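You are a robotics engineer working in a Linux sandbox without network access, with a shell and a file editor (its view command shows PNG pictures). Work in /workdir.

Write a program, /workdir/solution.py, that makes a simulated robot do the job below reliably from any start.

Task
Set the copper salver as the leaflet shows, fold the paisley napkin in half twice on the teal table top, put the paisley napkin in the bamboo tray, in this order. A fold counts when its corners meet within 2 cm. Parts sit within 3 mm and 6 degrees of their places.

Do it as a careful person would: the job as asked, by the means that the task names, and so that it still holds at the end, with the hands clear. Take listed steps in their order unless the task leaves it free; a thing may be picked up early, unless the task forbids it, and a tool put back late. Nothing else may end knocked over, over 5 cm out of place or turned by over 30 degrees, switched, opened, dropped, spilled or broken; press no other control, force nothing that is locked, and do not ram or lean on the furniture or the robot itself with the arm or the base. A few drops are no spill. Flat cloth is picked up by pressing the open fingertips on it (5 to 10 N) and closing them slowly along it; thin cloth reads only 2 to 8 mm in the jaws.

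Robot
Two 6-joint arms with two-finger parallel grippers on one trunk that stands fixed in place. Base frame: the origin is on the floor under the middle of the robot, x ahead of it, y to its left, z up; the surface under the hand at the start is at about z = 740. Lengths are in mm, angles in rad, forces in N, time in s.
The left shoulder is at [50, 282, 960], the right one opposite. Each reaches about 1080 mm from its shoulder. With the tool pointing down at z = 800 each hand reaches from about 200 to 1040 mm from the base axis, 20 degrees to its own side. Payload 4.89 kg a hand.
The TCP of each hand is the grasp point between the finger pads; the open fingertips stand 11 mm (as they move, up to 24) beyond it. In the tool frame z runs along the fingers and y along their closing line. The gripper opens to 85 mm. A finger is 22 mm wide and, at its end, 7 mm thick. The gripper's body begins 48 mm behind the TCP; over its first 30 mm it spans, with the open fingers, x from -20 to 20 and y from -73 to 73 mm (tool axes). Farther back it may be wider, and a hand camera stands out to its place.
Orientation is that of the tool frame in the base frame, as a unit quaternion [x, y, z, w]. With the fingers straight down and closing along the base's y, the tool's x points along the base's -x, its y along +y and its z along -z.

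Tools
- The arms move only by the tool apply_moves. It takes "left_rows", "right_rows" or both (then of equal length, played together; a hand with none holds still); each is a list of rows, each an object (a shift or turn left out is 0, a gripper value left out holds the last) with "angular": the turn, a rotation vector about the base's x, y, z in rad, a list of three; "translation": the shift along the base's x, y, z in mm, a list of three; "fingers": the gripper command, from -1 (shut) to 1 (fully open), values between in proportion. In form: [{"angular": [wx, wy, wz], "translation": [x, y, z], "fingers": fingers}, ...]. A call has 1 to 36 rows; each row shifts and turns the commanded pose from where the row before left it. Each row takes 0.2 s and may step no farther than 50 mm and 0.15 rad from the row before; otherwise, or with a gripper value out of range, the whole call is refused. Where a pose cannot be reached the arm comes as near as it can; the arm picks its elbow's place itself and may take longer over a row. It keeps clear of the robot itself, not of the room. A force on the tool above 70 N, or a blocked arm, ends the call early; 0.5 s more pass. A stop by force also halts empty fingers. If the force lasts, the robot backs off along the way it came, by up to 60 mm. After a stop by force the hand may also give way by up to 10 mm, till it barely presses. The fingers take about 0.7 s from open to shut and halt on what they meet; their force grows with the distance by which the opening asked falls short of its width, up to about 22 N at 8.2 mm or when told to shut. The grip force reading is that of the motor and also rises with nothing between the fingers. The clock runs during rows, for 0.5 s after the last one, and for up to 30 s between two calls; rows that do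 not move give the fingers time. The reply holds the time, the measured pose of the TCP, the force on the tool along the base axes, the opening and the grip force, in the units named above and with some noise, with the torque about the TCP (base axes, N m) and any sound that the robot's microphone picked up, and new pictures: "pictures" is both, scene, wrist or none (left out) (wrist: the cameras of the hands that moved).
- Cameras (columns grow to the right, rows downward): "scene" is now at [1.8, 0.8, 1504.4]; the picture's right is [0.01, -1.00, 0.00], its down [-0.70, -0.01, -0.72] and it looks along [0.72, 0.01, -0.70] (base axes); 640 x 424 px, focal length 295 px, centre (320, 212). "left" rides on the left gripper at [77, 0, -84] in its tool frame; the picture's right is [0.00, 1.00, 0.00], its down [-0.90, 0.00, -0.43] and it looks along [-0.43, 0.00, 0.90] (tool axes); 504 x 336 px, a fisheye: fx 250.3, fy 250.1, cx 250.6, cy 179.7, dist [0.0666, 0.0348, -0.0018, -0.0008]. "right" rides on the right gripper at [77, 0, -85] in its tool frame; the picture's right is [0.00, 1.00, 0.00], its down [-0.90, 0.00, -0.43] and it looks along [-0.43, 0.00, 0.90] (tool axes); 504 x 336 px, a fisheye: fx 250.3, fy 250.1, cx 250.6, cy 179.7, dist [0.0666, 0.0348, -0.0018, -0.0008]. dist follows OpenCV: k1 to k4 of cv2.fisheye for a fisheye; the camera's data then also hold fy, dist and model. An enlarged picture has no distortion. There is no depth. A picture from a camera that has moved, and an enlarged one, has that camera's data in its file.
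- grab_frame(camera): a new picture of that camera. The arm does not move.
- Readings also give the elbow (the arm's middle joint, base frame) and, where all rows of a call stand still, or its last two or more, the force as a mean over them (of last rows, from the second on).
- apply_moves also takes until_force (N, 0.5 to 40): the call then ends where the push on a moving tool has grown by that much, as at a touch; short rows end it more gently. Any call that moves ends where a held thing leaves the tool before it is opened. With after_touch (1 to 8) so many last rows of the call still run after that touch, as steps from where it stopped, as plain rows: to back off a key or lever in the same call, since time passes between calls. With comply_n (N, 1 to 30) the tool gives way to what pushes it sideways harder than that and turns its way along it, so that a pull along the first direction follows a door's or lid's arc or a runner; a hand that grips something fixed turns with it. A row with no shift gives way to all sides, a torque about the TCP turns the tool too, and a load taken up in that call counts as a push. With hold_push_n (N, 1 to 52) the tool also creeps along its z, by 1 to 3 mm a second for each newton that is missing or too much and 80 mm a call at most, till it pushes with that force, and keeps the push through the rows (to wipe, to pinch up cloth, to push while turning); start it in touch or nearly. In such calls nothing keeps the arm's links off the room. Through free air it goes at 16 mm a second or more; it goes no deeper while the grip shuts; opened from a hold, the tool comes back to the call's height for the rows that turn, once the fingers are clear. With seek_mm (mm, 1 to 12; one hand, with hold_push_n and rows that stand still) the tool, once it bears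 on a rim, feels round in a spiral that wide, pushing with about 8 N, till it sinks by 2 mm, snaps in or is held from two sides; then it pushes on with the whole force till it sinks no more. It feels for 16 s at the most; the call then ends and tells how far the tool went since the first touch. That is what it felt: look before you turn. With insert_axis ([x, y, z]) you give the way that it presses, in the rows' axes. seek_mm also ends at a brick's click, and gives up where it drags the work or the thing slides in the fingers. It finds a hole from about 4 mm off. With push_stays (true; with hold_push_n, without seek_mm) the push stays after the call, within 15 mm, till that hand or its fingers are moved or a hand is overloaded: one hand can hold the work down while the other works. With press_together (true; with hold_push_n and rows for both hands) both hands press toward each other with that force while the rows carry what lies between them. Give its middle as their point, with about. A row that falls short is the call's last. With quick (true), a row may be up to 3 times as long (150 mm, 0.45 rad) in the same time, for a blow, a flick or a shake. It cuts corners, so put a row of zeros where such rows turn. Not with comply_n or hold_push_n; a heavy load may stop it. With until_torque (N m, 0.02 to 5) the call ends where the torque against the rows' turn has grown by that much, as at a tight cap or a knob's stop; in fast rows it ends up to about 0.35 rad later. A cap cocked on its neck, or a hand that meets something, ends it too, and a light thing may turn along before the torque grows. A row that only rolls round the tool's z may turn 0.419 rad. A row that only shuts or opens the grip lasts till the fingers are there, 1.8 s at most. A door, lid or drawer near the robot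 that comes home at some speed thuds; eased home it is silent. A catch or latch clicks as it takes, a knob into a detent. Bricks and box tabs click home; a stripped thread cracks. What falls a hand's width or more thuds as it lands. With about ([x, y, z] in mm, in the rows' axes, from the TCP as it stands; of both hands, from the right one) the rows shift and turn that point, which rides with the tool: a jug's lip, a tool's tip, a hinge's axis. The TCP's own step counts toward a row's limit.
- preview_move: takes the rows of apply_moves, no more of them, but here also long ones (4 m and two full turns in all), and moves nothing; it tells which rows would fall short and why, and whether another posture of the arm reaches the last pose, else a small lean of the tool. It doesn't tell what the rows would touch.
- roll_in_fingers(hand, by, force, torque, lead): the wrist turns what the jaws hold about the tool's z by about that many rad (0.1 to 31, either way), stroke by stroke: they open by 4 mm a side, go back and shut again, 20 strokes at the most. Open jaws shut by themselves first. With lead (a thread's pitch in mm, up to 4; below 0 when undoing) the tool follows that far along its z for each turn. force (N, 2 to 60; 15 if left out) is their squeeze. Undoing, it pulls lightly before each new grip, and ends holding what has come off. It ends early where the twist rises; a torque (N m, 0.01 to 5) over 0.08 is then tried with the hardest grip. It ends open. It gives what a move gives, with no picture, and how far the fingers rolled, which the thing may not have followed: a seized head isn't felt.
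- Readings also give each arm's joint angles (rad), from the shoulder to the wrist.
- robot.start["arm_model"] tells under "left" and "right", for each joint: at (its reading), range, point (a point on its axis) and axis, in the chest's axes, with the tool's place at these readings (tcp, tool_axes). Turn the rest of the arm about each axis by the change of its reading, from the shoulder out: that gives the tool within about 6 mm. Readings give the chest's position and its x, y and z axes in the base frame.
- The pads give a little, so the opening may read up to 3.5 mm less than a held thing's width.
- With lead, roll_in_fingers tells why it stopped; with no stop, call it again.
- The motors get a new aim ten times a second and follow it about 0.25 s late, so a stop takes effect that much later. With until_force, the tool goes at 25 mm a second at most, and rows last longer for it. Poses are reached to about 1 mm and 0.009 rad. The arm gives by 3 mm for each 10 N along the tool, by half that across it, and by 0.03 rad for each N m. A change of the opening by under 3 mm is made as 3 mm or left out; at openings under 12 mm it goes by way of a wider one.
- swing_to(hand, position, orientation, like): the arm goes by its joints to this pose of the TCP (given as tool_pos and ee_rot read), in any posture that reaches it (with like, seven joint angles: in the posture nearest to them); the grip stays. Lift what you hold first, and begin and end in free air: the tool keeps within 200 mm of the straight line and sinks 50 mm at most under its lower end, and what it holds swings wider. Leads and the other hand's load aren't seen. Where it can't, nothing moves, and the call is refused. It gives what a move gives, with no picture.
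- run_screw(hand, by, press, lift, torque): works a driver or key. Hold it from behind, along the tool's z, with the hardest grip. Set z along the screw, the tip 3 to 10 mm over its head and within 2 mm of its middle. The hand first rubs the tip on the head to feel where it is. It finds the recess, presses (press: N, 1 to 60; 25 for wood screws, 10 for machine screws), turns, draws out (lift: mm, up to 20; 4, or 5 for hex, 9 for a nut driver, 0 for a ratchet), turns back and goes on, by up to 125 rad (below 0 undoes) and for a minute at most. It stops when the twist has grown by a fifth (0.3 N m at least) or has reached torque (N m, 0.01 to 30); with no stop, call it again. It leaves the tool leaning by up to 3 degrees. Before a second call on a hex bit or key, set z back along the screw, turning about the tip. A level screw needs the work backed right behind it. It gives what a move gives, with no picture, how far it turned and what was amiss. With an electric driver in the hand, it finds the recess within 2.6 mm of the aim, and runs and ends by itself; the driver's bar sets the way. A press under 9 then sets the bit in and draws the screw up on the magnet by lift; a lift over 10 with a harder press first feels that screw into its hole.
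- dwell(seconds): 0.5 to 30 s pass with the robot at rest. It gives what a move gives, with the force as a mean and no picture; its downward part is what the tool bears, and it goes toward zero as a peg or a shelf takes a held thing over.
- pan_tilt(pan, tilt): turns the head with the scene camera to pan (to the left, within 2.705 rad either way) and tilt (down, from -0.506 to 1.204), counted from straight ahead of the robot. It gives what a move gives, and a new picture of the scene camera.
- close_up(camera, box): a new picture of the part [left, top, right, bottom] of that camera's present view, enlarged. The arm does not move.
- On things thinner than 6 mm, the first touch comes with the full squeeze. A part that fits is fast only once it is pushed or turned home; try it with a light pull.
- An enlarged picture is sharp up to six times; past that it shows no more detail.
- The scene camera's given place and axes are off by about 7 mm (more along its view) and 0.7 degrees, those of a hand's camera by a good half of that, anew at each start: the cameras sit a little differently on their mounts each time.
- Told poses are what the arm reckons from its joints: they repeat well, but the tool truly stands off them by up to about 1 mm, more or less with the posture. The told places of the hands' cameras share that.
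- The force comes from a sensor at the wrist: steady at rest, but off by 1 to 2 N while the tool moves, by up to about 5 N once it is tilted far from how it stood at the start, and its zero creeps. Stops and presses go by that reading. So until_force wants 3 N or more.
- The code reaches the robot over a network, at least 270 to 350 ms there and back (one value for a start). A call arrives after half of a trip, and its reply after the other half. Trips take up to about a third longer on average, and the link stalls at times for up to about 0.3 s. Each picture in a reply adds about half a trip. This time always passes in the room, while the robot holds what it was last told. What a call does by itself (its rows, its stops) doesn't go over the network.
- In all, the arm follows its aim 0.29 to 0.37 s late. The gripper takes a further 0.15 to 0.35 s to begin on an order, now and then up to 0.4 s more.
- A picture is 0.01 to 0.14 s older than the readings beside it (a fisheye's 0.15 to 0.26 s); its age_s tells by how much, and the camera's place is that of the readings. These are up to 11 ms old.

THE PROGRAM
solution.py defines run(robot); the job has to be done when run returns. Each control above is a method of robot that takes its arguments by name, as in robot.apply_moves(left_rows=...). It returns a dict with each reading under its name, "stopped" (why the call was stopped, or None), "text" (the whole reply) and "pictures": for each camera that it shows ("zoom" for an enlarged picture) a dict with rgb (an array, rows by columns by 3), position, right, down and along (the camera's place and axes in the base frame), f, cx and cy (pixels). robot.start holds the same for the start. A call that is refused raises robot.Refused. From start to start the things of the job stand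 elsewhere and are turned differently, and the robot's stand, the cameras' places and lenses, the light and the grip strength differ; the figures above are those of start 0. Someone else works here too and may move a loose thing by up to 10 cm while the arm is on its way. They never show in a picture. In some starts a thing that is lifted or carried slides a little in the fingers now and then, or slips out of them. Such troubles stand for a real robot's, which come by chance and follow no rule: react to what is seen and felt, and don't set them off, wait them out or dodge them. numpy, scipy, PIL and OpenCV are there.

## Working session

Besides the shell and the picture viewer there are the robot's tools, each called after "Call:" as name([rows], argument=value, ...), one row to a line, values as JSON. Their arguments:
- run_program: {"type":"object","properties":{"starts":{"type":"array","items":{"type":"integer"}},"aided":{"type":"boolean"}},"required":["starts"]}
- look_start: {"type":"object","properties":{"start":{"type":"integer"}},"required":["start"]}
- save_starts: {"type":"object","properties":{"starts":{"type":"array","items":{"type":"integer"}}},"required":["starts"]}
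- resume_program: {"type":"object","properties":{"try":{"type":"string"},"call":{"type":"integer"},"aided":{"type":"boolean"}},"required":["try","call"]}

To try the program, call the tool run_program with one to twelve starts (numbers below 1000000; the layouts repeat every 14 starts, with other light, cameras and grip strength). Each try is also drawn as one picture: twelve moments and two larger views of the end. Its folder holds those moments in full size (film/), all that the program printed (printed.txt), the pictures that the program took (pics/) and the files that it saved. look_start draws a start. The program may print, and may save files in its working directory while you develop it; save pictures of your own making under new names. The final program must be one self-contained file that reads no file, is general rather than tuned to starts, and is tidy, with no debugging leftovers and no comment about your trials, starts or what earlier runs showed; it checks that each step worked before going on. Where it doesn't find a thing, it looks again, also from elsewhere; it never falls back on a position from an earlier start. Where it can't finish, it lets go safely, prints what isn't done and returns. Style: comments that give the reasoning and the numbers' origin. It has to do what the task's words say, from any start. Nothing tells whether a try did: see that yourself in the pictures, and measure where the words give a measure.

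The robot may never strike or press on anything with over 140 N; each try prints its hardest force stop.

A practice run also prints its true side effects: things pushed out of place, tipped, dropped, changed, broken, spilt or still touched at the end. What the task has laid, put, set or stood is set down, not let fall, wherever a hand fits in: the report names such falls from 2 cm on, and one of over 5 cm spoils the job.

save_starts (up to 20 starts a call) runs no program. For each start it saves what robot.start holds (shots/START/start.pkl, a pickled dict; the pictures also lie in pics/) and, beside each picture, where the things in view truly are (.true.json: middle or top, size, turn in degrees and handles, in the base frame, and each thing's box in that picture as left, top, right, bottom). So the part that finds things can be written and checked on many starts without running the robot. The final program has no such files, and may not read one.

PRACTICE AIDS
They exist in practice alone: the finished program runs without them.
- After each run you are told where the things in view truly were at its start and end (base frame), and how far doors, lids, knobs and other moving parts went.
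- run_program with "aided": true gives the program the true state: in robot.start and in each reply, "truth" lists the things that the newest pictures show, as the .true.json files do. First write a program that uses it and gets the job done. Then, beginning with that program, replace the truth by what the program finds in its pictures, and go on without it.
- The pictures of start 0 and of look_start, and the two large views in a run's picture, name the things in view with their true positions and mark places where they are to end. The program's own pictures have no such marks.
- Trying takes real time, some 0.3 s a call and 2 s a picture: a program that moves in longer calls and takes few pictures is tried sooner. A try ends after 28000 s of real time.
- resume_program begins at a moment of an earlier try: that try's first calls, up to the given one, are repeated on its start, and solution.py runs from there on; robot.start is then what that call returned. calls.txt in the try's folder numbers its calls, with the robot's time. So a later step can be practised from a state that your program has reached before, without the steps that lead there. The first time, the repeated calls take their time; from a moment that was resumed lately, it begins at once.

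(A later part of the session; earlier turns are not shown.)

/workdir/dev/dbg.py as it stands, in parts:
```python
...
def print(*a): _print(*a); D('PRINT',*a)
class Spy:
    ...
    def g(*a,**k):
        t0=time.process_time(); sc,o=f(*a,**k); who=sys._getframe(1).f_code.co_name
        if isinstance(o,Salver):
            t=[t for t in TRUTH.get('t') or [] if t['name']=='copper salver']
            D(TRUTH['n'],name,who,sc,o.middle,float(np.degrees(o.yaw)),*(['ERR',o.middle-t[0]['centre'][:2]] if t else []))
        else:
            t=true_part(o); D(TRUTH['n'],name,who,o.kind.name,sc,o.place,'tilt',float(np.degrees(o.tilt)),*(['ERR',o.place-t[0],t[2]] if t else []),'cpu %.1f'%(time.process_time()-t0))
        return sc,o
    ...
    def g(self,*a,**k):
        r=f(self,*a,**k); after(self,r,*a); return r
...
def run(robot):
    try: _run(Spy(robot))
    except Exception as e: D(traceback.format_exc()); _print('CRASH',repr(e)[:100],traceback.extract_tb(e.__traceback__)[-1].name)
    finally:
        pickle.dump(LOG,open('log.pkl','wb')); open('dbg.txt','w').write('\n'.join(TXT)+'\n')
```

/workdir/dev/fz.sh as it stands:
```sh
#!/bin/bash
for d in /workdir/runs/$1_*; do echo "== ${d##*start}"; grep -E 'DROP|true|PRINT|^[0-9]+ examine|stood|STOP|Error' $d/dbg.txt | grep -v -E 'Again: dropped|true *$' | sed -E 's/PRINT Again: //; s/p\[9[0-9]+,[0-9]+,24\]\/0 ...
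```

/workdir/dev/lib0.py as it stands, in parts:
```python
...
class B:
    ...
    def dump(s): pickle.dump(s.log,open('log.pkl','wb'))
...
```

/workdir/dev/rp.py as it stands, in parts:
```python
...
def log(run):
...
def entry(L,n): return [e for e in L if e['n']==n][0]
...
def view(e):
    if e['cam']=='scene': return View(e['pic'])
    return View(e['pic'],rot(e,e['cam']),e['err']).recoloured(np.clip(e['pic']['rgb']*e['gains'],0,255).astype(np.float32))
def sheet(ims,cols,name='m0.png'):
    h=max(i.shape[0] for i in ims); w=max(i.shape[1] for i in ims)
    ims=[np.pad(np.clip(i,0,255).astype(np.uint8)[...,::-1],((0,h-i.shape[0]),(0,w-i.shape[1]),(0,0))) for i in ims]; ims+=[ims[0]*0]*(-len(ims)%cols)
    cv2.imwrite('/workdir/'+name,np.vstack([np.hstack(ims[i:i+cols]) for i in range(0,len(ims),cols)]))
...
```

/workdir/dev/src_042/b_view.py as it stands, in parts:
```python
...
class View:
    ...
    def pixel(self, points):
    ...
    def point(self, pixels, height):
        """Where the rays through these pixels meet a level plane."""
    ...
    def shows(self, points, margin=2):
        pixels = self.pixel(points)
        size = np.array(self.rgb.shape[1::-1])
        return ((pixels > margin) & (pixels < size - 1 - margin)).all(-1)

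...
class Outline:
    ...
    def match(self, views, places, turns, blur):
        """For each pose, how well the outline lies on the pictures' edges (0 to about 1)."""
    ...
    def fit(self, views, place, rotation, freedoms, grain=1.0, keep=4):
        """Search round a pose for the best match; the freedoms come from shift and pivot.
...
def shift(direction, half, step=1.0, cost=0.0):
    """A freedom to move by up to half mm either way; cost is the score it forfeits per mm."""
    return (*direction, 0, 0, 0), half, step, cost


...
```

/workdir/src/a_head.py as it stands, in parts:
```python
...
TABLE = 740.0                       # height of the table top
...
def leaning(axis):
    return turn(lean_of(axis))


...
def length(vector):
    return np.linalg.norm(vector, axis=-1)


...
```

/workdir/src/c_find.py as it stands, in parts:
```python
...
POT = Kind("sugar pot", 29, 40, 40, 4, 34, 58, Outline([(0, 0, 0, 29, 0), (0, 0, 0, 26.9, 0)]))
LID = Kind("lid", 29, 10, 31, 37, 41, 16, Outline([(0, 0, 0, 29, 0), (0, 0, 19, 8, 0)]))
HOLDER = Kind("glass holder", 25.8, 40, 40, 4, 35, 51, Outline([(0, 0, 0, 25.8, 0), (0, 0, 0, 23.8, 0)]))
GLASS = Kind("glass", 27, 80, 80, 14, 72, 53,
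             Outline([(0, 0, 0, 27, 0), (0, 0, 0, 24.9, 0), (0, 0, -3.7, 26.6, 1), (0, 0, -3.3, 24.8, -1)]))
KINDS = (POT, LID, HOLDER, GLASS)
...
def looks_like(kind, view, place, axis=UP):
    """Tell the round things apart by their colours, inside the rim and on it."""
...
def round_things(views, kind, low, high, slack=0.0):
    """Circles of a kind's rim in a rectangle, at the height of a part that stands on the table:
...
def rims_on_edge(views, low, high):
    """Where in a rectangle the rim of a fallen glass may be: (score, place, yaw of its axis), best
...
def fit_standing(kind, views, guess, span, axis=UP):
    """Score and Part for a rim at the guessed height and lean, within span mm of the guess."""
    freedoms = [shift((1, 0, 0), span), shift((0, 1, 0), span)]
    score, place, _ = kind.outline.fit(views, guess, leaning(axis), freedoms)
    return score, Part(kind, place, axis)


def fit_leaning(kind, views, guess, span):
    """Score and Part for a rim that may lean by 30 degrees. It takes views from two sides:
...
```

Call:
run_program(starts=[0,1,3,5,6,8,10,12], aided=true)

```text
start 0: the program ran to its end; ended at 1240 s after 630 calls; force stops 0; side effects: none; picture: runs/044_start0/film.png
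truly, at the start (base frame, mm): glass holder middle [730.0, 412.0, 760.0], turned 16.0 degrees; guest glass middle [853.0, 381.0, 780.0], turned 100.0 degrees; glass holder middle [740.0, 170.0, 760.0], turned 85.0 degrees; guest glass middle [657.0, 194.0, 780.0], turned -88.0 degrees; sugar pot middle [726.0, 67.0, 760.0], turned 111.0 degrees; sugar pot lid middle [628.0, 111.0, 755.0], turned 106.0 degrees; paisley napkin middle [830.0, -179.0, 740.0], its own corners [[651.0, -4.0, 741.0], [658.0, -347.0, 741.0], [1000.0, -347.0, 741.0], [993.0, -3.0, 741.0]], 100% lying open; teal table top top [963.0, -150.0, 740.0], turned -90.0 degrees; guest basket top [866.0, -507.0, 745.0], turned -89.0 degrees; copper salver middle [878.0, 180.0, 746.0], turned -90.0 degrees
truly, at the end (base frame, mm): glass holder middle [848.0, 215.0, 764.0], turned -90.0 degrees; guest glass middle [847.0, 135.0, 794.0], turned 39.0 degrees; glass holder middle [846.0, 126.0, 764.0], turned -91.0 degrees; guest glass middle [848.0, 224.0, 794.0], turned -104.0 degrees; sugar pot middle [915.0, 180.0, 764.0], turned 119.0 degrees; sugar pot lid middle [915.0, 181.0, 792.0], turned 117.0 degrees; paisley napkin middle [830.0, -179.0, 740.0], its own corners [[651.0, -4.0, 741.0], [658.0, -347.0, 741.0], [1000.0, -347.0, 741.0], [993.0, -3.0, 741.0]], 100% lying open; teal table top top [963.0, -150.0, 740.0], turned -90.0 degrees
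OK

start 1: the program ran to its end; ended at 1363 s after 666 calls; force stops 0; side effects: none; picture: runs/044_start1/film.png
truly, at the start (base frame, mm): glass holder middle [898.0, 386.0, 760.0], turned 142.0 degrees; guest glass middle [674.0, 375.0, 780.0], turned -159.0 degrees; glass holder middle [738.0, 134.0, 760.0], turned 89.0 degrees; guest glass middle [645.0, 181.0, 780.0], turned 70.0 degrees; sugar pot middle [747.0, 46.0, 760.0], turned -88.0 degrees; sugar pot lid middle [646.0, 69.0, 755.0], turned -104.0 degrees; paisley napkin middle [814.0, -178.0, 740.0], its own corners [[626.0, -13.0, 741.0], [652.0, -355.0, 741.0], [993.0, -336.0, 741.0], [966.0, 5.0, 741.0]], 100% lying open; teal table top top [963.0, -150.0, 740.0], turned -90.0 degrees; guest basket top [765.0, -528.0, 745.0], turned -79.0 degrees; copper salver middle [878.0, 180.0, 746.0], turned -90.0 degrees; bamboo tray middle [765.0, -528.0, 754.0], turned -79.0 degrees
truly, at the end (base frame, mm): glass holder middle [847.0, 216.0, 764.0], turned -90.0 degrees; guest glass middle [744.0, 338.0, 764.0], turned -144.0 degrees; glass holder middle [847.0, 124.0, 764.0], turned -90.0 degrees; guest glass middle [847.0, 135.0, 794.0], turned 77.0 degrees; sugar pot middle [914.0, 179.0, 764.0], turned -75.0 degrees; sugar pot lid middle [914.0, 180.0, 792.0], turned -80.0 degrees; paisley napkin middle [814.0, -178.0, 740.0], its own corners [[626.0, -13.0, 741.0], [652.0, -355.0, 741.0], [993.0, -336.0, 741.0], [966.0, 5.0, 741.0]], 100% lying open; teal table top top [963.0, -150.0, 740.0], turned -90.0 degrees; guest basket top [765.0, -528.0, 745.0], turned -79.0 degrees
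enough 5

start 3: the program ran to its end; ended at 1431 s after 580 calls; force stops 0; side effects: none; picture: runs/044_start3/film.png
truly, at the start (base frame, mm): glass holder middle [829.0, 556.0, 760.0], turned -104.0 degrees; guest glass middle [721.0, 548.0, 780.0], turned -74.0 degrees; glass holder middle [794.0, 395.0, 760.0], turned 116.0 degrees; guest glass middle [685.0, 387.0, 780.0], turned -90.0 degrees; sugar pot middle [790.0, 289.0, 760.0], turned -95.0 degrees; sugar pot lid middle [687.0, 315.0, 755.0], turned -89.0 degrees; paisley napkin middle [902.0, 22.0, 740.0], its own corners [[716.0, 190.0, 741.0], [738.0, -153.0, 741.0], [1079.0, -139.0, 741.0], [1057.0, 204.0, 741.0]], 100% lying open; teal table top top [1013.0, 50.0, 740.0], turned -90.0 degrees; guest basket top [794.0, -310.0, 745.0], turned -93.0 degrees; bamboo tray middle [794.0, -310.0, 754.0], turned -93.0 degrees
truly, at the end (base frame, mm): glass holder middle [829.0, 556.0, 760.0], turned -104.0 degrees; guest glass middle [689.0, 673.0, 764.0], turned 57.0 degrees; glass holder middle [794.0, 395.0, 760.0], turned 116.0 degrees; guest glass middle [723.0, 442.0, 764.0], turned -35.0 degrees; sugar pot middle [926.0, 361.0, 768.0], turned -89.0 degrees; sugar pot lid middle [687.0, 315.0, 755.0], turned -89.0 degrees; paisley napkin middle [902.0, 22.0, 740.0], its own corners [[716.0, 190.0, 741.0], [738.0, -153.0, 741.0], [1079.0, -139.0, 741.0], [1057.0, 204.0, 741.0]], 100% lying open; teal table top top [1013.0, 50.0, 740.0], turned -90.0 degrees
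FAIL 0 no loose sugar pot was found

start 5: the program ran to its end; ended at 1107 s after 561 calls; force stops 0; side effects: none; picture: runs/044_start5/film.png
truly, at the start (base frame, mm): glass holder middle [881.0, 468.0, 760.0], turned 50.0 degrees; guest glass middle [641.0, 350.0, 780.0], turned -92.0 degrees; glass holder middle [733.0, 305.0, 760.0], turned 88.0 degrees; guest glass middle [659.0, 516.0, 780.0], turned 135.0 degrees; sugar pot middle [742.0, 187.0, 760.0], turned -117.0 degrees; sugar pot lid middle [635.0, 200.0, 755.0], turned -88.0 degrees; paisley napkin middle [858.0, -87.0, 740.0], its own corners [[676.0, 85.0, 741.0], [690.0, -259.0, 741.0], [1031.0, -251.0, 741.0], [1017.0, 92.0, 741.0]], 100% lying open; teal table top top [963.0, -50.0, 740.0], turned -90.0 degrees; guest basket top [783.0, -419.0, 745.0], turned -91.0 degrees; copper salver middle [878.0, 280.0, 746.0], turned -90.0 degrees; bamboo tray middle [783.0, -419.0, 754.0], turned -91.0 degrees
truly, at the end (base frame, mm): glass holder middle [846.0, 316.0, 764.0], turned -93.0 degrees; guest glass middle [848.0, 235.0, 794.0], turned -109.0 degrees; glass holder middle [847.0, 225.0, 764.0], turned -90.0 degrees; guest glass middle [848.0, 325.0, 794.0], turned 146.0 degrees; sugar pot middle [915.0, 280.0, 764.0], turned -110.0 degrees; sugar pot lid middle [915.0, 279.0, 792.0], turned -76.0 degrees; paisley napkin middle [858.0, -87.0, 740.0], its own corners [[676.0, 85.0, 741.0], [690.0, -259.0, 741.0], [1031.0, -251.0, 741.0], [1017.0, 92.0, 741.0]], 100% lying open; teal table top top [963.0, -50.0, 740.0], turned -90.0 degrees
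OK

start 6: the program ran to its end; ended at 1066 s after 518 calls; force stops 0; side effects: none; picture: runs/044_start6/film.png
truly, at the start (base frame, mm): glass holder middle [686.0, 448.0, 760.0], turned 107.0 degrees; guest glass middle [783.0, 547.0, 780.0], turned 114.0 degrees; glass holder middle [751.0, 348.0, 760.0], turned 87.0 degrees; guest glass middle [631.0, 284.0, 780.0], turned -144.0 degrees; sugar pot middle [748.0, 164.0, 760.0], turned -95.0 degrees; sugar pot lid middle [658.0, 193.0, 755.0], turned -97.0 degrees; paisley napkin middle [788.0, -70.0, 740.0], its own corners [[606.0, 102.0, 741.0], [620.0, -241.0, 741.0], [961.0, -235.0, 741.0], [947.0, 109.0, 741.0]], 100% lying open; teal table top top [963.0, -50.0, 740.0], turned -90.0 degrees; guest basket top [875.0, -435.0, 745.0], turned -82.0 degrees; copper salver middle [878.0, 280.0, 746.0], turned -90.0 degrees; bamboo tray middle [875.0, -435.0, 754.0], turned -82.0 degrees
truly, at the end (base frame, mm): glass holder middle [847.0, 315.0, 764.0], turned -90.0 degrees; guest glass middle [847.0, 325.0, 794.0], turned 133.0 degrees; glass holder middle [847.0, 225.0, 764.0], turned -91.0 degrees; guest glass middle [847.0, 235.0, 794.0], turned -147.0 degrees; sugar pot middle [915.0, 280.0, 764.0], turned -81.0 degrees; sugar pot lid middle [916.0, 280.0, 792.0], turned -90.0 degrees; paisley napkin middle [788.0, -70.0, 740.0], its own corners [[606.0, 102.0, 741.0], [620.0, -241.0, 741.0], [961.0, -235.0, 741.0], [947.0, 109.0, 741.0]], 100% lying open; teal table top top [963.0, -50.0, 740.0], turned -90.0 degrees
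OK

start 8: the program ran to its end; ended at 1141 s after 548 calls; force stops 0; side effects: none; picture: runs/044_start8/film.png
truly, at the start (base frame, mm): glass holder middle [850.0, 386.0, 760.0], turned 134.0 degrees; guest glass middle [683.0, 355.0, 780.0], turned -88.0 degrees; glass holder middle [695.0, 191.0, 760.0], turned 89.0 degrees; guest glass middle [713.0, 88.0, 780.0], turned -1.0 degrees; sugar pot middle [605.0, 250.0, 760.0], turned -120.0 degrees; sugar pot lid middle [637.0, 105.0, 755.0], turned -88.0 degrees; paisley napkin middle [840.0, -158.0, 740.0], its own corners [[664.0, 20.0, 741.0], [666.0, -324.0, 741.0], [1007.0, -328.0, 741.0], [1005.0, 15.0, 741.0]], 100% lying open; teal table top top [963.0, -150.0, 740.0], turned -90.0 degrees; guest basket top [871.0, -462.0, 745.0], turned -90.0 degrees; copper salver middle [878.0, 180.0, 746.0], turned -90.0 degrees
truly, at the end (base frame, mm): glass holder middle [847.0, 214.0, 764.0], turned -91.0 degrees; guest glass middle [848.0, 224.0, 794.0], turned -178.0 degrees; glass holder middle [846.0, 126.0, 764.0], turned -91.0 degrees; guest glass middle [846.0, 135.0, 794.0], turned 0.0 degrees; sugar pot middle [915.0, 180.0, 764.0], turned -126.0 degrees; sugar pot lid middle [915.0, 179.0, 792.0], turned -67.0 degrees; paisley napkin middle [840.0, -158.0, 740.0], its own corners [[664.0, 20.0, 741.0], [666.0, -324.0, 741.0], [1007.0, -328.0, 741.0], [1005.0, 15.0, 741.0]], 100% lying open; teal table top top [963.0, -150.0, 740.0], turned -90.0 degrees
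OK

start 10: the program ran to its end; ended at 1037 s after 543 calls; force stops 0; side effects: none; picture: runs/044_start10/film.png
truly, at the start (base frame, mm): glass holder middle [786.0, 558.0, 760.0], turned -169.0 degrees; guest glass middle [700.0, 456.0, 780.0], turned 104.0 degrees; glass holder middle [771.0, 351.0, 760.0], turned 91.0 degrees; guest glass middle [687.0, 372.0, 780.0], turned -85.0 degrees; sugar pot middle [767.0, 257.0, 760.0], turned 94.0 degrees; sugar pot lid middle [681.0, 287.0, 755.0], turned -115.0 degrees; paisley napkin middle [880.0, 20.0, 740.0], its own corners [[705.0, 199.0, 741.0], [705.0, -144.0, 741.0], [1046.0, -151.0, 741.0], [1046.0, 192.0, 741.0]], 100% lying open; teal table top top [1013.0, 50.0, 740.0], turned -90.0 degrees; guest basket top [913.0, -329.0, 745.0], turned -79.0 degrees; copper salver middle [928.0, 380.0, 746.0], turned -90.0 degrees
truly, at the end (base frame, mm): glass holder middle [897.0, 416.0, 764.0], turned -91.0 degrees; guest glass middle [898.0, 426.0, 794.0], turned 74.0 degrees; glass holder middle [897.0, 325.0, 764.0], turned -87.0 degrees; guest glass middle [897.0, 335.0, 794.0], turned -94.0 degrees; sugar pot middle [963.0, 380.0, 764.0], turned 106.0 degrees; sugar pot lid middle [964.0, 380.0, 792.0], turned -110.0 degrees; paisley napkin middle [880.0, 20.0, 740.0], its own corners [[705.0, 199.0, 741.0], [705.0, -144.0, 741.0], [1046.0, -151.0, 741.0], [1046.0, 192.0, 741.0]], 100% lying open; teal table top top [1013.0, 50.0, 740.0], turned -90.0 degrees
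OK

start 12: the program ran to its end; ended at 963 s after 498 calls; force stops 0; side effects: none; picture: runs/044_start12/film.png
truly, at the start (base frame, mm): glass holder middle [813.0, 332.0, 760.0], turned 154.0 degrees; guest glass middle [792.0, 436.0, 780.0], turned 169.0 degrees; glass holder middle [735.0, 219.0, 760.0], turned 89.0 degrees; guest glass middle [645.0, 157.0, 780.0], turned -143.0 degrees; sugar pot middle [738.0, 95.0, 760.0], turned 10.0 degrees; sugar pot lid middle [688.0, 311.0, 755.0], turned 112.0 degrees; paisley napkin middle [854.0, -165.0, 740.0], its own corners [[674.0, 9.0, 741.0], [683.0, -334.0, 741.0], [1025.0, -332.0, 741.0], [1016.0, 11.0, 741.0]], 100% lying open; teal table top top [963.0, -150.0, 740.0], turned -90.0 degrees; guest basket top [831.0, -522.0, 745.0], turned -110.0 degrees; bamboo tray middle [831.0, -522.0, 754.0], turned -110.0 degrees; copper salver middle [878.0, 180.0, 746.0], turned -90.0 degrees
truly, at the end (base frame, mm): glass holder middle [848.0, 215.0, 764.0], turned -90.0 degrees; guest glass middle [848.0, 225.0, 794.0], turned 141.0 degrees; glass holder middle [847.0, 126.0, 764.0], turned -91.0 degrees; guest glass middle [848.0, 136.0, 794.0], turned -111.0 degrees; sugar pot middle [915.0, 179.0, 764.0], turned 18.0 degrees; sugar pot lid middle [915.0, 180.0, 792.0], turned 101.0 degrees; paisley napkin middle [854.0, -165.0, 740.0], its own corners [[674.0, 9.0, 741.0], [683.0, -334.0, 741.0], [1025.0, -332.0, 741.0], [1016.0, 11.0, 741.0]], 100% lying open; teal table top top [963.0, -150.0, 740.0], turned -90.0 degrees
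OK
```

```bash
cd /workdir; dev/fz.sh 044
```

```text
== 0
DROP topple 68| true g[686,253,24]/87|70 stood|DROP topple -46|DROP sugar pot 0 0.16 [-141,-85,38]|ex [748,79,780], 0|DROP lid 1 0.32 [-193,-98,-8]|ex [693,80,750], 0|DROP glass holder 2 0.22 [-79,19,38]|ex [761,154,780], 0|ex [721,409,780], 0|the glass holder gone|ex [726,198,780], 0|ex [721,409,780], 0|DROP glass holder 3 0.28 [-82,119,38]|ex [739,368,780], 0|DROP glass 4 0.20 [-160,88,31]|ex [673,226,821], 0|ex [856,382,820], 0|450 STOP stopped in row 6 left hand: the held thing left the tool; the commanded pose is now the fuz|the glass slipped out of the fingers|ex [856,382,822], 0|ex [857,382,820], 0|ex None|ex None| true g[665,292,24]/87 | true g[665,292,24]/87 |563 stood|DROP glass 5 0.49 [-91,11,30]|ex [731,241,821], 0|
== 1
DROP topple -71| true g[694,313,24]/87|70 stood|DROP topple 34| true g[740,385,24]/87|122 stood|DROP sugar pot 0 0.55 [-53,-42,38]|ex [833,117,789], 0| true p[833,116,28]/0|DROP lid 1 0.48 [-101,-99,-7]|ex [787,73,757], 19| true l[787,70,22]/19|DROP glass holder 2 0.24 [-77,-8,39]|ex [762,108,780], 0|ex [905,381,780], 0|the glass holder gone|ex [716,148,781], 0|ex [905,381,781], 0|DROP glass holder 3 0.70 [9,25,39]|ex [863,266,792], 7| true h[857,260,31]/8 |DROP glass 4 0.28 [-150,57,32]|ex [711,366,821], 0|ex [668,193,821], 0|DROP glass 5 0.64 [-46,47,62]|ex [837,244,821], 67| true g[744,338,24]/87 |the glass gone|ex [835,244,823], 67| true g[744,338,24]/87 |the glass gone|ex [835,244,823], 67|ex [834,245,820], 67|ex [834,245,821], 67|
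== 10
DROP topple -4| true g[761,435,24]/86|70 stood|DROP topple -27| true g[787,446,24]/87|122 stood|DROP sugar pot 0 0.28 [-129,-79,38]|ex [808,277,780], 0|DROP lid 1 0.55 [-105,-75,-5]|ex [823,285,752], 6| true l[822,285,18]/6|DROP glass holder 2 0.57 [-42,2,39]|ex [796,559,780], 0|ex [823,335,786], 18| true h[821,332,24]/19 |DROP glass holder 3 0.59 [-23,31,38]|ex [862,497,786], 22| true h[857,481,31]/23 |DROP glass 4 0.69 [-57,26,62]|ex [726,468,820], 0|ex [820,365,820], 0|DROP glass 5 0.29 [-133,27,30]|ex [743,458,820], 0|
== 12
DROP topple -1|PRINT T the glass gone|DROP sugar pot 0 0.67 [-24,-12,38]|ex [865,159,790], 0| true p[865,157,28]/0|DROP lid 1 0.36 [-154,114,-7]|ex [734,311,750], 0|DROP glass holder 2 0.26 [-75,51,38]|ex [822,329,781], 0|ex [735,181,781], 0|DROP glass holder 3 0.61 [-8,29,38]|ex [838,262,792], 7| true h[831,256,30]/7 |DROP glass 4 0.59 [-52,7,63]|ex [700,471,821], 0|ex [700,471,821], 0|ex None|ex None| true g[772,65,24]/87 |403 stood|DROP glass 5 0.22 [-128,221,31]|ex [713,458,820], 0|
== 3
DROP topple 54| true g[723,442,24]/87|ex None|ex None| true g[723,442,24]/87|DROP topple 57| true g[689,673,24]/87 g[723,442,24]/87| true g[689,673,24]/87 g[723,442,24]/87|DROP sugar pot 0 0.68 [-23,-11,39]| true g[689,673,24]/87 g[723,442,24]/87 p[926,361,28]/0|no loose sugar pot was found|ex [925,359,784], 0| true g[689,673,24]/87 g[723,442,24]/87 p[926,361,28]/0|no loose sugar pot was found|ex [925,359,784], 0|
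== 5
DROP topple -15| true g[725,505,24]/87|72 stood|PRINT T the glass gone|DROP sugar pot 0 0.27 [-115,-62,38]|ex None|ex [772,203,785], 14| true p[776,205,26]/17|the sugar pot gone|ex None|ex [771,204,786], 16| true p[776,205,26]/17|DROP lid 1 0.34 [-146,-42,-7]|ex [735,228,750], 0|DROP glass holder 2 0.75 [-16,9,37]|ex [877,460,780], 0|ex [830,244,790], 7| true h[833,239,28]/7 |DROP glass holder 3 0.16 [23,112,38]|ex [864,439,780], 0|DROP glass 4 0.20 [-144,81,30]|ex [681,329,820], 0|ex [659,584,821], 0|DROP glass 5 0.50 [-74,130,31]| true g[726,410,24]/87 |531 stood|
== 6
DROP topple -23| true g[841,513,24]/87|70 stood|DROP topple -20| true g[793,490,24]/87|122 stood|DROP sugar pot 0 0.28 [-110,-76,38]|ex [776,189,786], 20| true p[781,189,27]/20|DROP lid 1 0.53 [-128,-52,-7]|ex [740,208,751], 0|DROP glass holder 2 0.55 [-37,38,38]|ex [690,439,781], 0|ex [818,281,790], 17| true h[820,279,27]/17 |DROP glass holder 3 0.76 [-20,13,38]|ex [821,348,791], 5| true h[812,341,31]/5 |DROP glass 4 0.39 [-137,55,31]|ex [681,294,822], 0|ex [747,534,822], 0|DROP glass 5 0.51 [-55,111,32]|ex [777,471,821], 0|
== 8
DROP topple -31| true g[755,342,24]/87|70 stood|DROP topple -26| true g[760,311,24]/87|122 stood|DROP sugar pot 0 0.30 [-156,47,54]|ex [733,232,780], 0|DROP lid 1 0.33 [-216,-13,21]|ex [591,80,750], 0|DROP glass holder 2 0.16 [-125,38,38]|ex [704,152,780], 0|ex [858,379,780], 0|DROP glass holder 3 0.30 [6,95,38]|ex [870,328,780], 0|DROP glass 4 0.35 [-89,-49,30]|ex [732,331,821], 0|ex [733,80,821], 0|DROP glass 5 0.80 [0,-1,65]|ex None| true g[786,293,30]/97 |518 stood|
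```

```bash
cd /workdir; grep -v fit_salver runs/044_start3/dbg.txt | sed 's/cpu.*//' | grep -v 'standing examine' | sed -n '/DROP topple 54/,/DROP topple 57/p' | cut -c1-150 | head -12; grep -v fit_salver runs/044_start3/dbg.txt | sed 's/cpu.*//' | sed -n '/DROP sugar/,$p' | grep -v 'glass [0-9]' | cut -c1-130 | head -24; python3 - <<'E'
exec(open('dev/rp.py').read())
L=log('044_start3')
S=[e for e in L if e['tag'].endswith('survey') or e['tag'].endswith('measure_salver')]
print([e['n'] for e in S][:40])
es=[e for e in L if 48<e['n']<66 and 'pic' in e][:7]; print([(e['n'],e['tag'][-10:]) for e in es])
views=[view(e) for e in es]
print([(round(s,2),p,round(y,2)) for s,p,y in rims_on_edge(views,(548,80),(1078,720))[:6]])
sheet([v.rgb for v in views[1:]],3)
E
```

```text
DROP topple 54
62 fit_fallen <genexpr> glass 0.18 [1000.8  199.1  763.2] tilt 96.01 ERR [ 277.8 -242.9  -40.8] 87 
62 fit_fallen <genexpr> glass 0.15 [996.8 198.7 766.5] tilt 83.42 ERR [ 273.8 -243.3  -37.5] 87 
68 fit_fallen <genexpr> glass 0.15 [903.2  192.   766.35] tilt 91.72 ERR [ 180.2  -250.    -37.65] 87 
68 fit_fallen <genexpr> glass 0.16 [897.6  192.   766.05] tilt 88.28 ERR [ 174.6  -250.    -37.95] 87 
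74 fit_fallen <genexpr> glass 0.14 [947.3  178.2  760.95] tilt 77.21 ERR [ 224.3  -263.8   -43.05] 87 
74 fit_fallen <genexpr> glass 0.13 [960.   192.7  762.15] tilt 88.06 ERR [ 237.   -249.3   -41.85] 87 
74 survey lid [686.  314.2] None glass [719.  548.2] None glass holder [831.  565.2] -105 glass holder [798.  386.2] 118 sugar pot [791.  291.2] None
   true g[723,442,24]/87
96 fit_fallen <genexpr> glass 0.14 [901.5  191.7  764.25] tilt 91.72 ERR [ 178.5  -250.3   -39.75] 87 
96 fit_fallen <genexpr> glass 0.15 [899.5 191.8 766.2] tilt 88.57 ERR [ 176.5 -250.2  -37.8] 87 
102 fit_fallen <genexpr> glass 0.1 [955.7  184.7  764.85] tilt 78.01 ERR [ 232.7  -257.3   -39.15] 87 
DROP sugar pot 0 0.68 hand-goal [-23,-11,39]
PRINT Again: dropped
264 fit_leaning examine sugar pot 0.3 [926.85 361.94 790.55] tilt 4.32 ERR [0.85 0.94 2.55] 0 
264 fit_standing examine sugar pot 0.28 [926.   358.71 780.  ] tilt 0. ERR [-0.   -2.29 -8.  ] 0 
264 fit_standing examine sugar pot 0.32 [925.3  359.18 784.  ] tilt 0. ERR [-0.7  -1.82 -4.  ] 0 
264 examine sugar pot [929,358,785] None
290 survey lid [685.  314.8] None glass holder [830.  564.8] -104 glass holder [798.  385.8] 117 glass [918.  363.8] None
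   true g[689,673,24]/87 g[723,442,24]/87 p[926,361,28]/0
290 review 0
PRINT Again: no loose sugar pot was found
304 fit_leaning examine sugar pot 0.31 [924.35 357.04 780.05] tilt 28.1 ERR [-1.65 -3.96 -7.95] 0 
304 fit_standing examine sugar pot 0.27 [925.71 360.9  780.  ] tilt 0. ERR [-0.29 -0.1  -8.  ] 0 
304 fit_standing examine sugar pot 0.33 [925.4  359.07 784.  ] tilt 0. ERR [-0.6  -1.93 -4.  ] 0 
304 examine sugar pot [929,358,785] ('[925,359,784]', 0)
318 fit_leaning examine sugar pot 0.09 [847.7  519.2  773.85] tilt 59.87 ERR [-78.3  158.2  -14.15] 0 
318 fit_standing examine sugar pot 0.04 [850.79 520.49 780.  ] tilt 0. ERR [-75.21 159.49  -8.  ] 0 
318 fit_standing examine sugar pot 0.04 [850.86 520.24 784.  ] tilt 0. ERR [-75.14 159.24  -4.  ] 0 
318 examine sugar pot [857,528,786] None
324 fit_leaning examine sugar pot 0.07 [831.5  524.8  781.95] tilt 68.44 ERR [-94.5  163.8   -6.05] 0 
324 fit_standing examine sugar pot 0.02 [825.87 513.67 780.  ] tilt 0. ERR [-100.13  152.67   -8.  ] 0 
324 fit_standing examine sugar pot 0.01 [822.96 514.62 784.  ] tilt 0. ERR [-103.04  153.62   -4.  ] 0 
324 examine sugar pot [826,520,786] None
342 survey lid [685.  314.2] None glass holder [831.  565.2] -105 glass holder [798.  386.2] 117 glass [918.  363.2] None
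   true g[689,673,24]/87 g[723,442,24]/87 p[926,361,28]/0
[20, 22, 24, 26, 42, 44, 46, 48, 50, 52, 54, 56, 76, 78, 80, 82, 84, 86, 88, 90, 136, 138, 140, 142, 144, 146, 148, 150, 170, 172, 174, 176, 178, 180, 182, 184, 204, 206, 208, 210]
[(50, '0 g/survey'), (52, '2 g/survey'), (54, '4 g/survey'), (56, '6 g/survey'), (58, 'iews_round'), (60, 'iews_round'), (62, 'iews_round')]
[(np.float64(0.38), array([809., 512., 767.]), np.float64(2.55)), (np.float64(0.31), array([818., 554., 767.]), np.float64(0.15))]
```

```bash
cd /workdir; python3 - <<'E'
exec(open('dev/rp.py').read())
L=log('044_start3')
views=[view(entry(L,n)) for n in range(42,57,2)]
print([(round(s,2),p[:2],round(y,2)) for s,p,y in rims_on_edge(views,(548,80),(1078,720))[:8]])
P=np.array([756,419,767.]); print([bool(v.shows(P)) for v in views])
ims=[cv2.resize(v.rgb,(378,252),interpolation=cv2.INTER_AREA) for v in views]
ims+=[cv2.resize(view(entry(L,n)).rgb,(252,252),interpolation=cv2.INTER_AREA) for n in (260,262,264)]
sheet(ims,4)
E
```

```text
[(np.float64(0.62), array([896., 200.]), np.float64(1.65)), (np.float64(0.61), array([1004.,  203.]), np.float64(1.65)), (np.float64(0.6), array([947., 188.]), np.float64(1.2)), (np.float64(0.58), array([863., 194.]), np.float64(1.5)), (np.float64(0.49), array([815., 509.]), np.float64(2.85)), (np.float64(0.49), array([818., 554.]), np.float64(0.15)), (np.float64(0.4), array([743., 473.]), np.float64(0.9)), (np.float64(0.38), array([785., 176.]), np.float64(1.95))]
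[False, False, True, True, True, True, False, False]
```

View /workdir/m0.png

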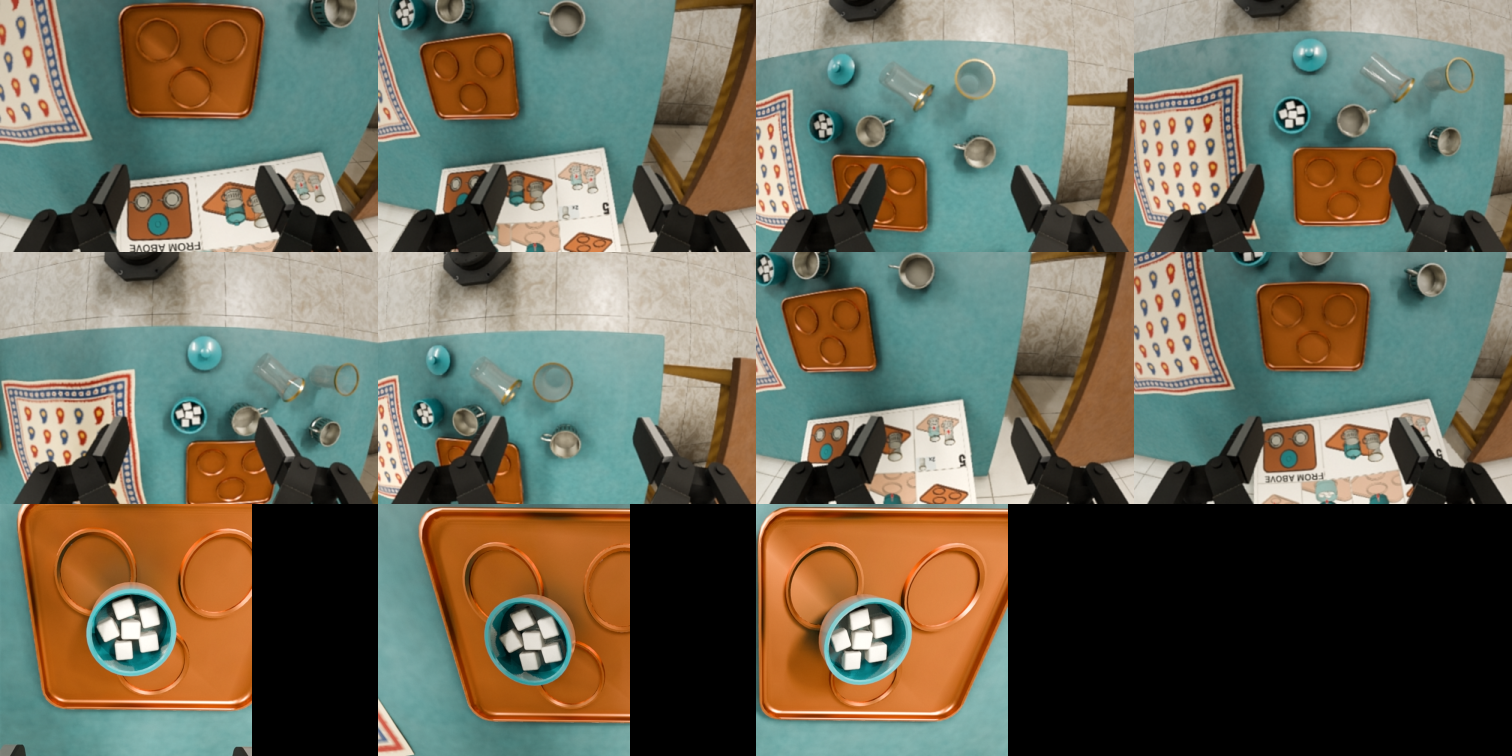

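```bash
cd /workdir; cat > dev/h3.py <<'E'
exec(open('/workdir/dev/rp.py').read())
import re,sys
from multiprocessing import Pool
NM={'sugar pot':POT,'sugar pot lid':LID,'glass holder':HOLDER,'guest glass':GLASS}; KN={k.name:k for k in KINDS}
def identify(kind, views, guess):
    circles = round_things(views[:1], kind, guess[:2] - 60, guess[:2] + 60, 1.5)
    pixels = [views[0].pixel(place) for _, place, _ in circles[:2]] or [views[0].pixel(guess)]
    parts = [fit_leaning(kind, views[1:], views[0].point(pixel, guess[2]), 6)[1] for pixel in pixels]
    parts += [fit_standing(kind, views[1:], views[0].point(pixel, TABLE + height + kind.rim), 6)[1]
              for height in {0, 4, 9, kind.seat} for pixel in pixels]
    def worth(part):
        freedoms = [shift((1, 0, 0), 2, cost=COST), shift((0, 1, 0), 2, cost=COST)]
        fits = [kind.outline.fit([view], part.place, leaning(part.axis), freedoms, keep=2) for view in views]
        return np.mean([score - COST * length(place - part.place) for score, place, _ in fits]) + BONUS * (part.tilt == 0)
    score, part = max(((worth(part), part) for part in parts if part.tilt < 0.65), key=lambda one: one[0])
    return score, part, any(looks_like(kind, view, part.place, part.axis) for view in views)
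COST,BONUS=0.04,0.02
def job(run):
    L=log(run); out=[]; seen=set()
    for l in open('/workdir/runs/%s/dbg.txt'%run):
        m=re.match(r"(\d+) examine ([a-z ]+) (\[[^]]*\]) (.*)",l)
        if not m: continue
        n=int(m[1]); kind=KN[m[2]]; g=np.array(eval(m[3]),float); key=(m[2],*np.round(g/12))
        if key in seen: continue
        seen.add(key); es=[entry(L,k) for k in (n-4,n-2,n)] if all(any(e['n']==k for e in L) for k in (n-4,n-2,n)) else None
        if not es: continue
        T=[t for t in es[0]['truth'] if NM.get(t['name']) is kind and length(np.array(t['centre'][:2])-g[:2])<60]
        s,p,ok=identify(kind,[view(e) for e in es],g)
        t=T[0] if T else None
        mid=p.place-(kind.rim-kind.top/2)*p.axis
        out.append((m[2],t and t['tilt'],t and t['centre'][2]-740-kind.top/2,s,ok,np.degrees(p.tilt),mid[2]-740-kind.top/2,t and length(mid[:2]-t['centre'][:2]),m[4],run[-7:],n))
    return out
if __name__=='__main__':
    R=sum(Pool(8).map(job,[os.path.basename(d) for d in glob.glob('/workdir/runs/04[34]_*')]),[])
    pickle.dump(R,open('/tmp/h3.pkl','wb'))
    for k in KN:
        P=[r for r in R if r[0]==k and r[1] is not None and r[1]<45]; N=[r for r in R if r[0]==k and r not in P]
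        print(k,len(P),'pos',np.sort([r[3] for r in P])[:8],'neg',[('%.2f'%r[3],int(r[4])) for r in sorted(N,key=lambda r:-r[3])[:6]])
        for r in P:
            if r[1]>1 or abs(r[2]-r[6])>2.5 or r[5]>3 or not r[4]: print('   true tilt %d z %.0f | %.2f %d tilt %.0f z %.0f dxy %.0f old %s %s %d'%r[1:])
E
nproc; time python3 dev/h3.py
```

```text
2
sugar pot 10 pos [0.38 0.39 0.44 0.44 0.46 0.49 0.49 0.54] neg [('0.06', 0), ('0.04', 0), ('0.03', 0)]
   true tilt 20 z 7 | 0.62 1 tilt 20 z 8 dxy 2 old ('[776,189,786]', 20) _start6 166
   true tilt 17 z 6 | 0.38 1 tilt 0 z 4 dxy 3 old None _start5 128
   true tilt 17 z 6 | 0.39 1 tilt 0 z 4 dxy 3 old ('[771,204,786]', 16) _start5 179
   true tilt 6 z 7 | 0.44 1 tilt 6 z 7 dxy 1 old ('[960,381,786]', 6) _start3 74
lid 8 pos [0.55 0.66 0.7  0.71 0.74 0.78 0.82 0.82] neg [('0.46', 0), ('0.25', 1), ('0.21', 1), ('0.16', 1), ('0.14', 1), ('0.14', 1)]
   true tilt 6 z 2 | 0.66 1 tilt 6 z 2 dxy 0 old ('[823,285,752]', 6) start10 222
   true tilt 19 z 6 | 0.74 1 tilt 19 z 7 dxy 1 old ('[787,73,757]', 19) _start1 222
glass holder 23 pos [0.49 0.54 0.55 0.56 0.56 0.57 0.57 0.58] neg []
   true tilt 19 z 4 | 0.57 1 tilt 19 z 7 dxy 9 old ('[823,335,786]', 18) start10 289
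   true tilt 23 z 11 | 0.57 1 tilt 23 z 8 dxy 9 old ('[862,497,786]', 22) start10 358
   true tilt 8 z 11 | 0.59 1 tilt 8 z 12 dxy 10 old ('[863,266,792]', 7) _start1 383
   true tilt 17 z 7 | 0.64 1 tilt 17 z 11 dxy 8 old ('[818,281,790]', 17) _start6 289
   true tilt 5 z 11 | 0.56 1 tilt 5 z 11 dxy 10 old ('[821,348,791]', 5) _start6 352
   true tilt 7 z 8 | 0.56 1 tilt 7 z 10 dxy 8 old ('[830,244,790]', 7) _start5 302
   true tilt 7 z 10 | 0.49 1 tilt 8 z 12 dxy 11 old ('[838,262,792]', 7) start12 290
glass 19 pos [0.38 0.42 0.43 0.48 0.48 0.49 0.51 0.54] neg [('0.33', 1), ('0.33', 1), ('0.27', 1), ('0.19', 1), ('0.16', 1), ('0.16', 1)]
real	4m24.982s
user	8m23.488s
sys	0m7.134s
```

```bash
cd /workdir; cat > /tmp/t.py <<'E'
exec(open('/workdir/dev/h3.py').read().split("if __name__")[0])
ims=[]
for run,n,kind,g in (('044_start5',128,POT,(774,204,785)),('044_start5',179,POT,(774,204,785)),('044_start3',264,POT,(929,358,785)),('044_start3',304,POT,(929,358,785))):
    L=log(run); views=[view(entry(L,k)) for k in (n-4,n-2,n)]; g=np.array(g,float)
    circles = round_things(views[:1], kind, g[:2] - 60, g[:2] + 60, 1.5); st=views[0].point(views[0].pixel(circles[0][1]),g[2])
    for vs in (views[1:],views,views[:2],views[::2]):
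        s,p=fit_leaning(kind,vs,st,6)
        fr=[shift((1, 0, 0), 2, cost=COST), shift((0, 1, 0), 2, cost=COST)]
        print(n,len(vs),'%.2f'%s,p.place,'%.0f'%np.degrees(p.tilt),np.array([kind.outline.fit([v],p.place,leaning(p.axis),fr,keep=2)[0] for v in views]))
    if n==128: ims=[cv2.resize(v.rgb,(400,400),interpolation=cv2.INTER_AREA) for v in views]
sheet(ims,3)
E
python3 /tmp/t.py
```

```text
128 2 0.36 [773.48 203.63 781.25] 15 [0.31 0.37 0.34]
128 3 0.57 [771.38 204.53 785.45] 15 [0.59 0.56 0.56]
128 2 0.60 [771.28 204.53 785.45] 17 [0.62 0.58 0.57]
128 2 0.33 [773.78 203.73 781.4 ] 13 [0.48 0.36 0.35]
179 2 0.38 [771.88 202.62 785.  ] 16 [0.41 0.36 0.41]
179 3 0.36 [772.98 204.32 783.35] 6 [0.54 0.28 0.25]
179 2 0.42 [772.48 204.12 784.1 ] 5 [0.5  0.35 0.32]
179 2 0.45 [771.88 204.32 783.5 ] 22 [0.48 0.38 0.42]
264 2 0.30 [926.85 361.94 790.55] 4 [0.34 0.44 0.29]
264 3 0.33 [925.55 361.14 792.8 ] 11 [0.34 0.33 0.32]
264 2 0.34 [922.25 362.14 778.55] 24 [0.37 0.33 0.22]
264 2 0.36 [926.55 362.04 788.75] 8 [0.37 0.34 0.36]
304 2 0.31 [926.55 362.34 791.  ] 6 [0.34 0.32 0.29]
304 3 0.47 [924.95 361.14 788.75] 0 [0.47 0.51 0.46]
304 2 0.49 [924.85 361.24 789.35] 1 [0.47 0.51 0.45]
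304 2 0.32 [927.05 359.44 791.15] 10 [0.31 0.29 0.34]
```

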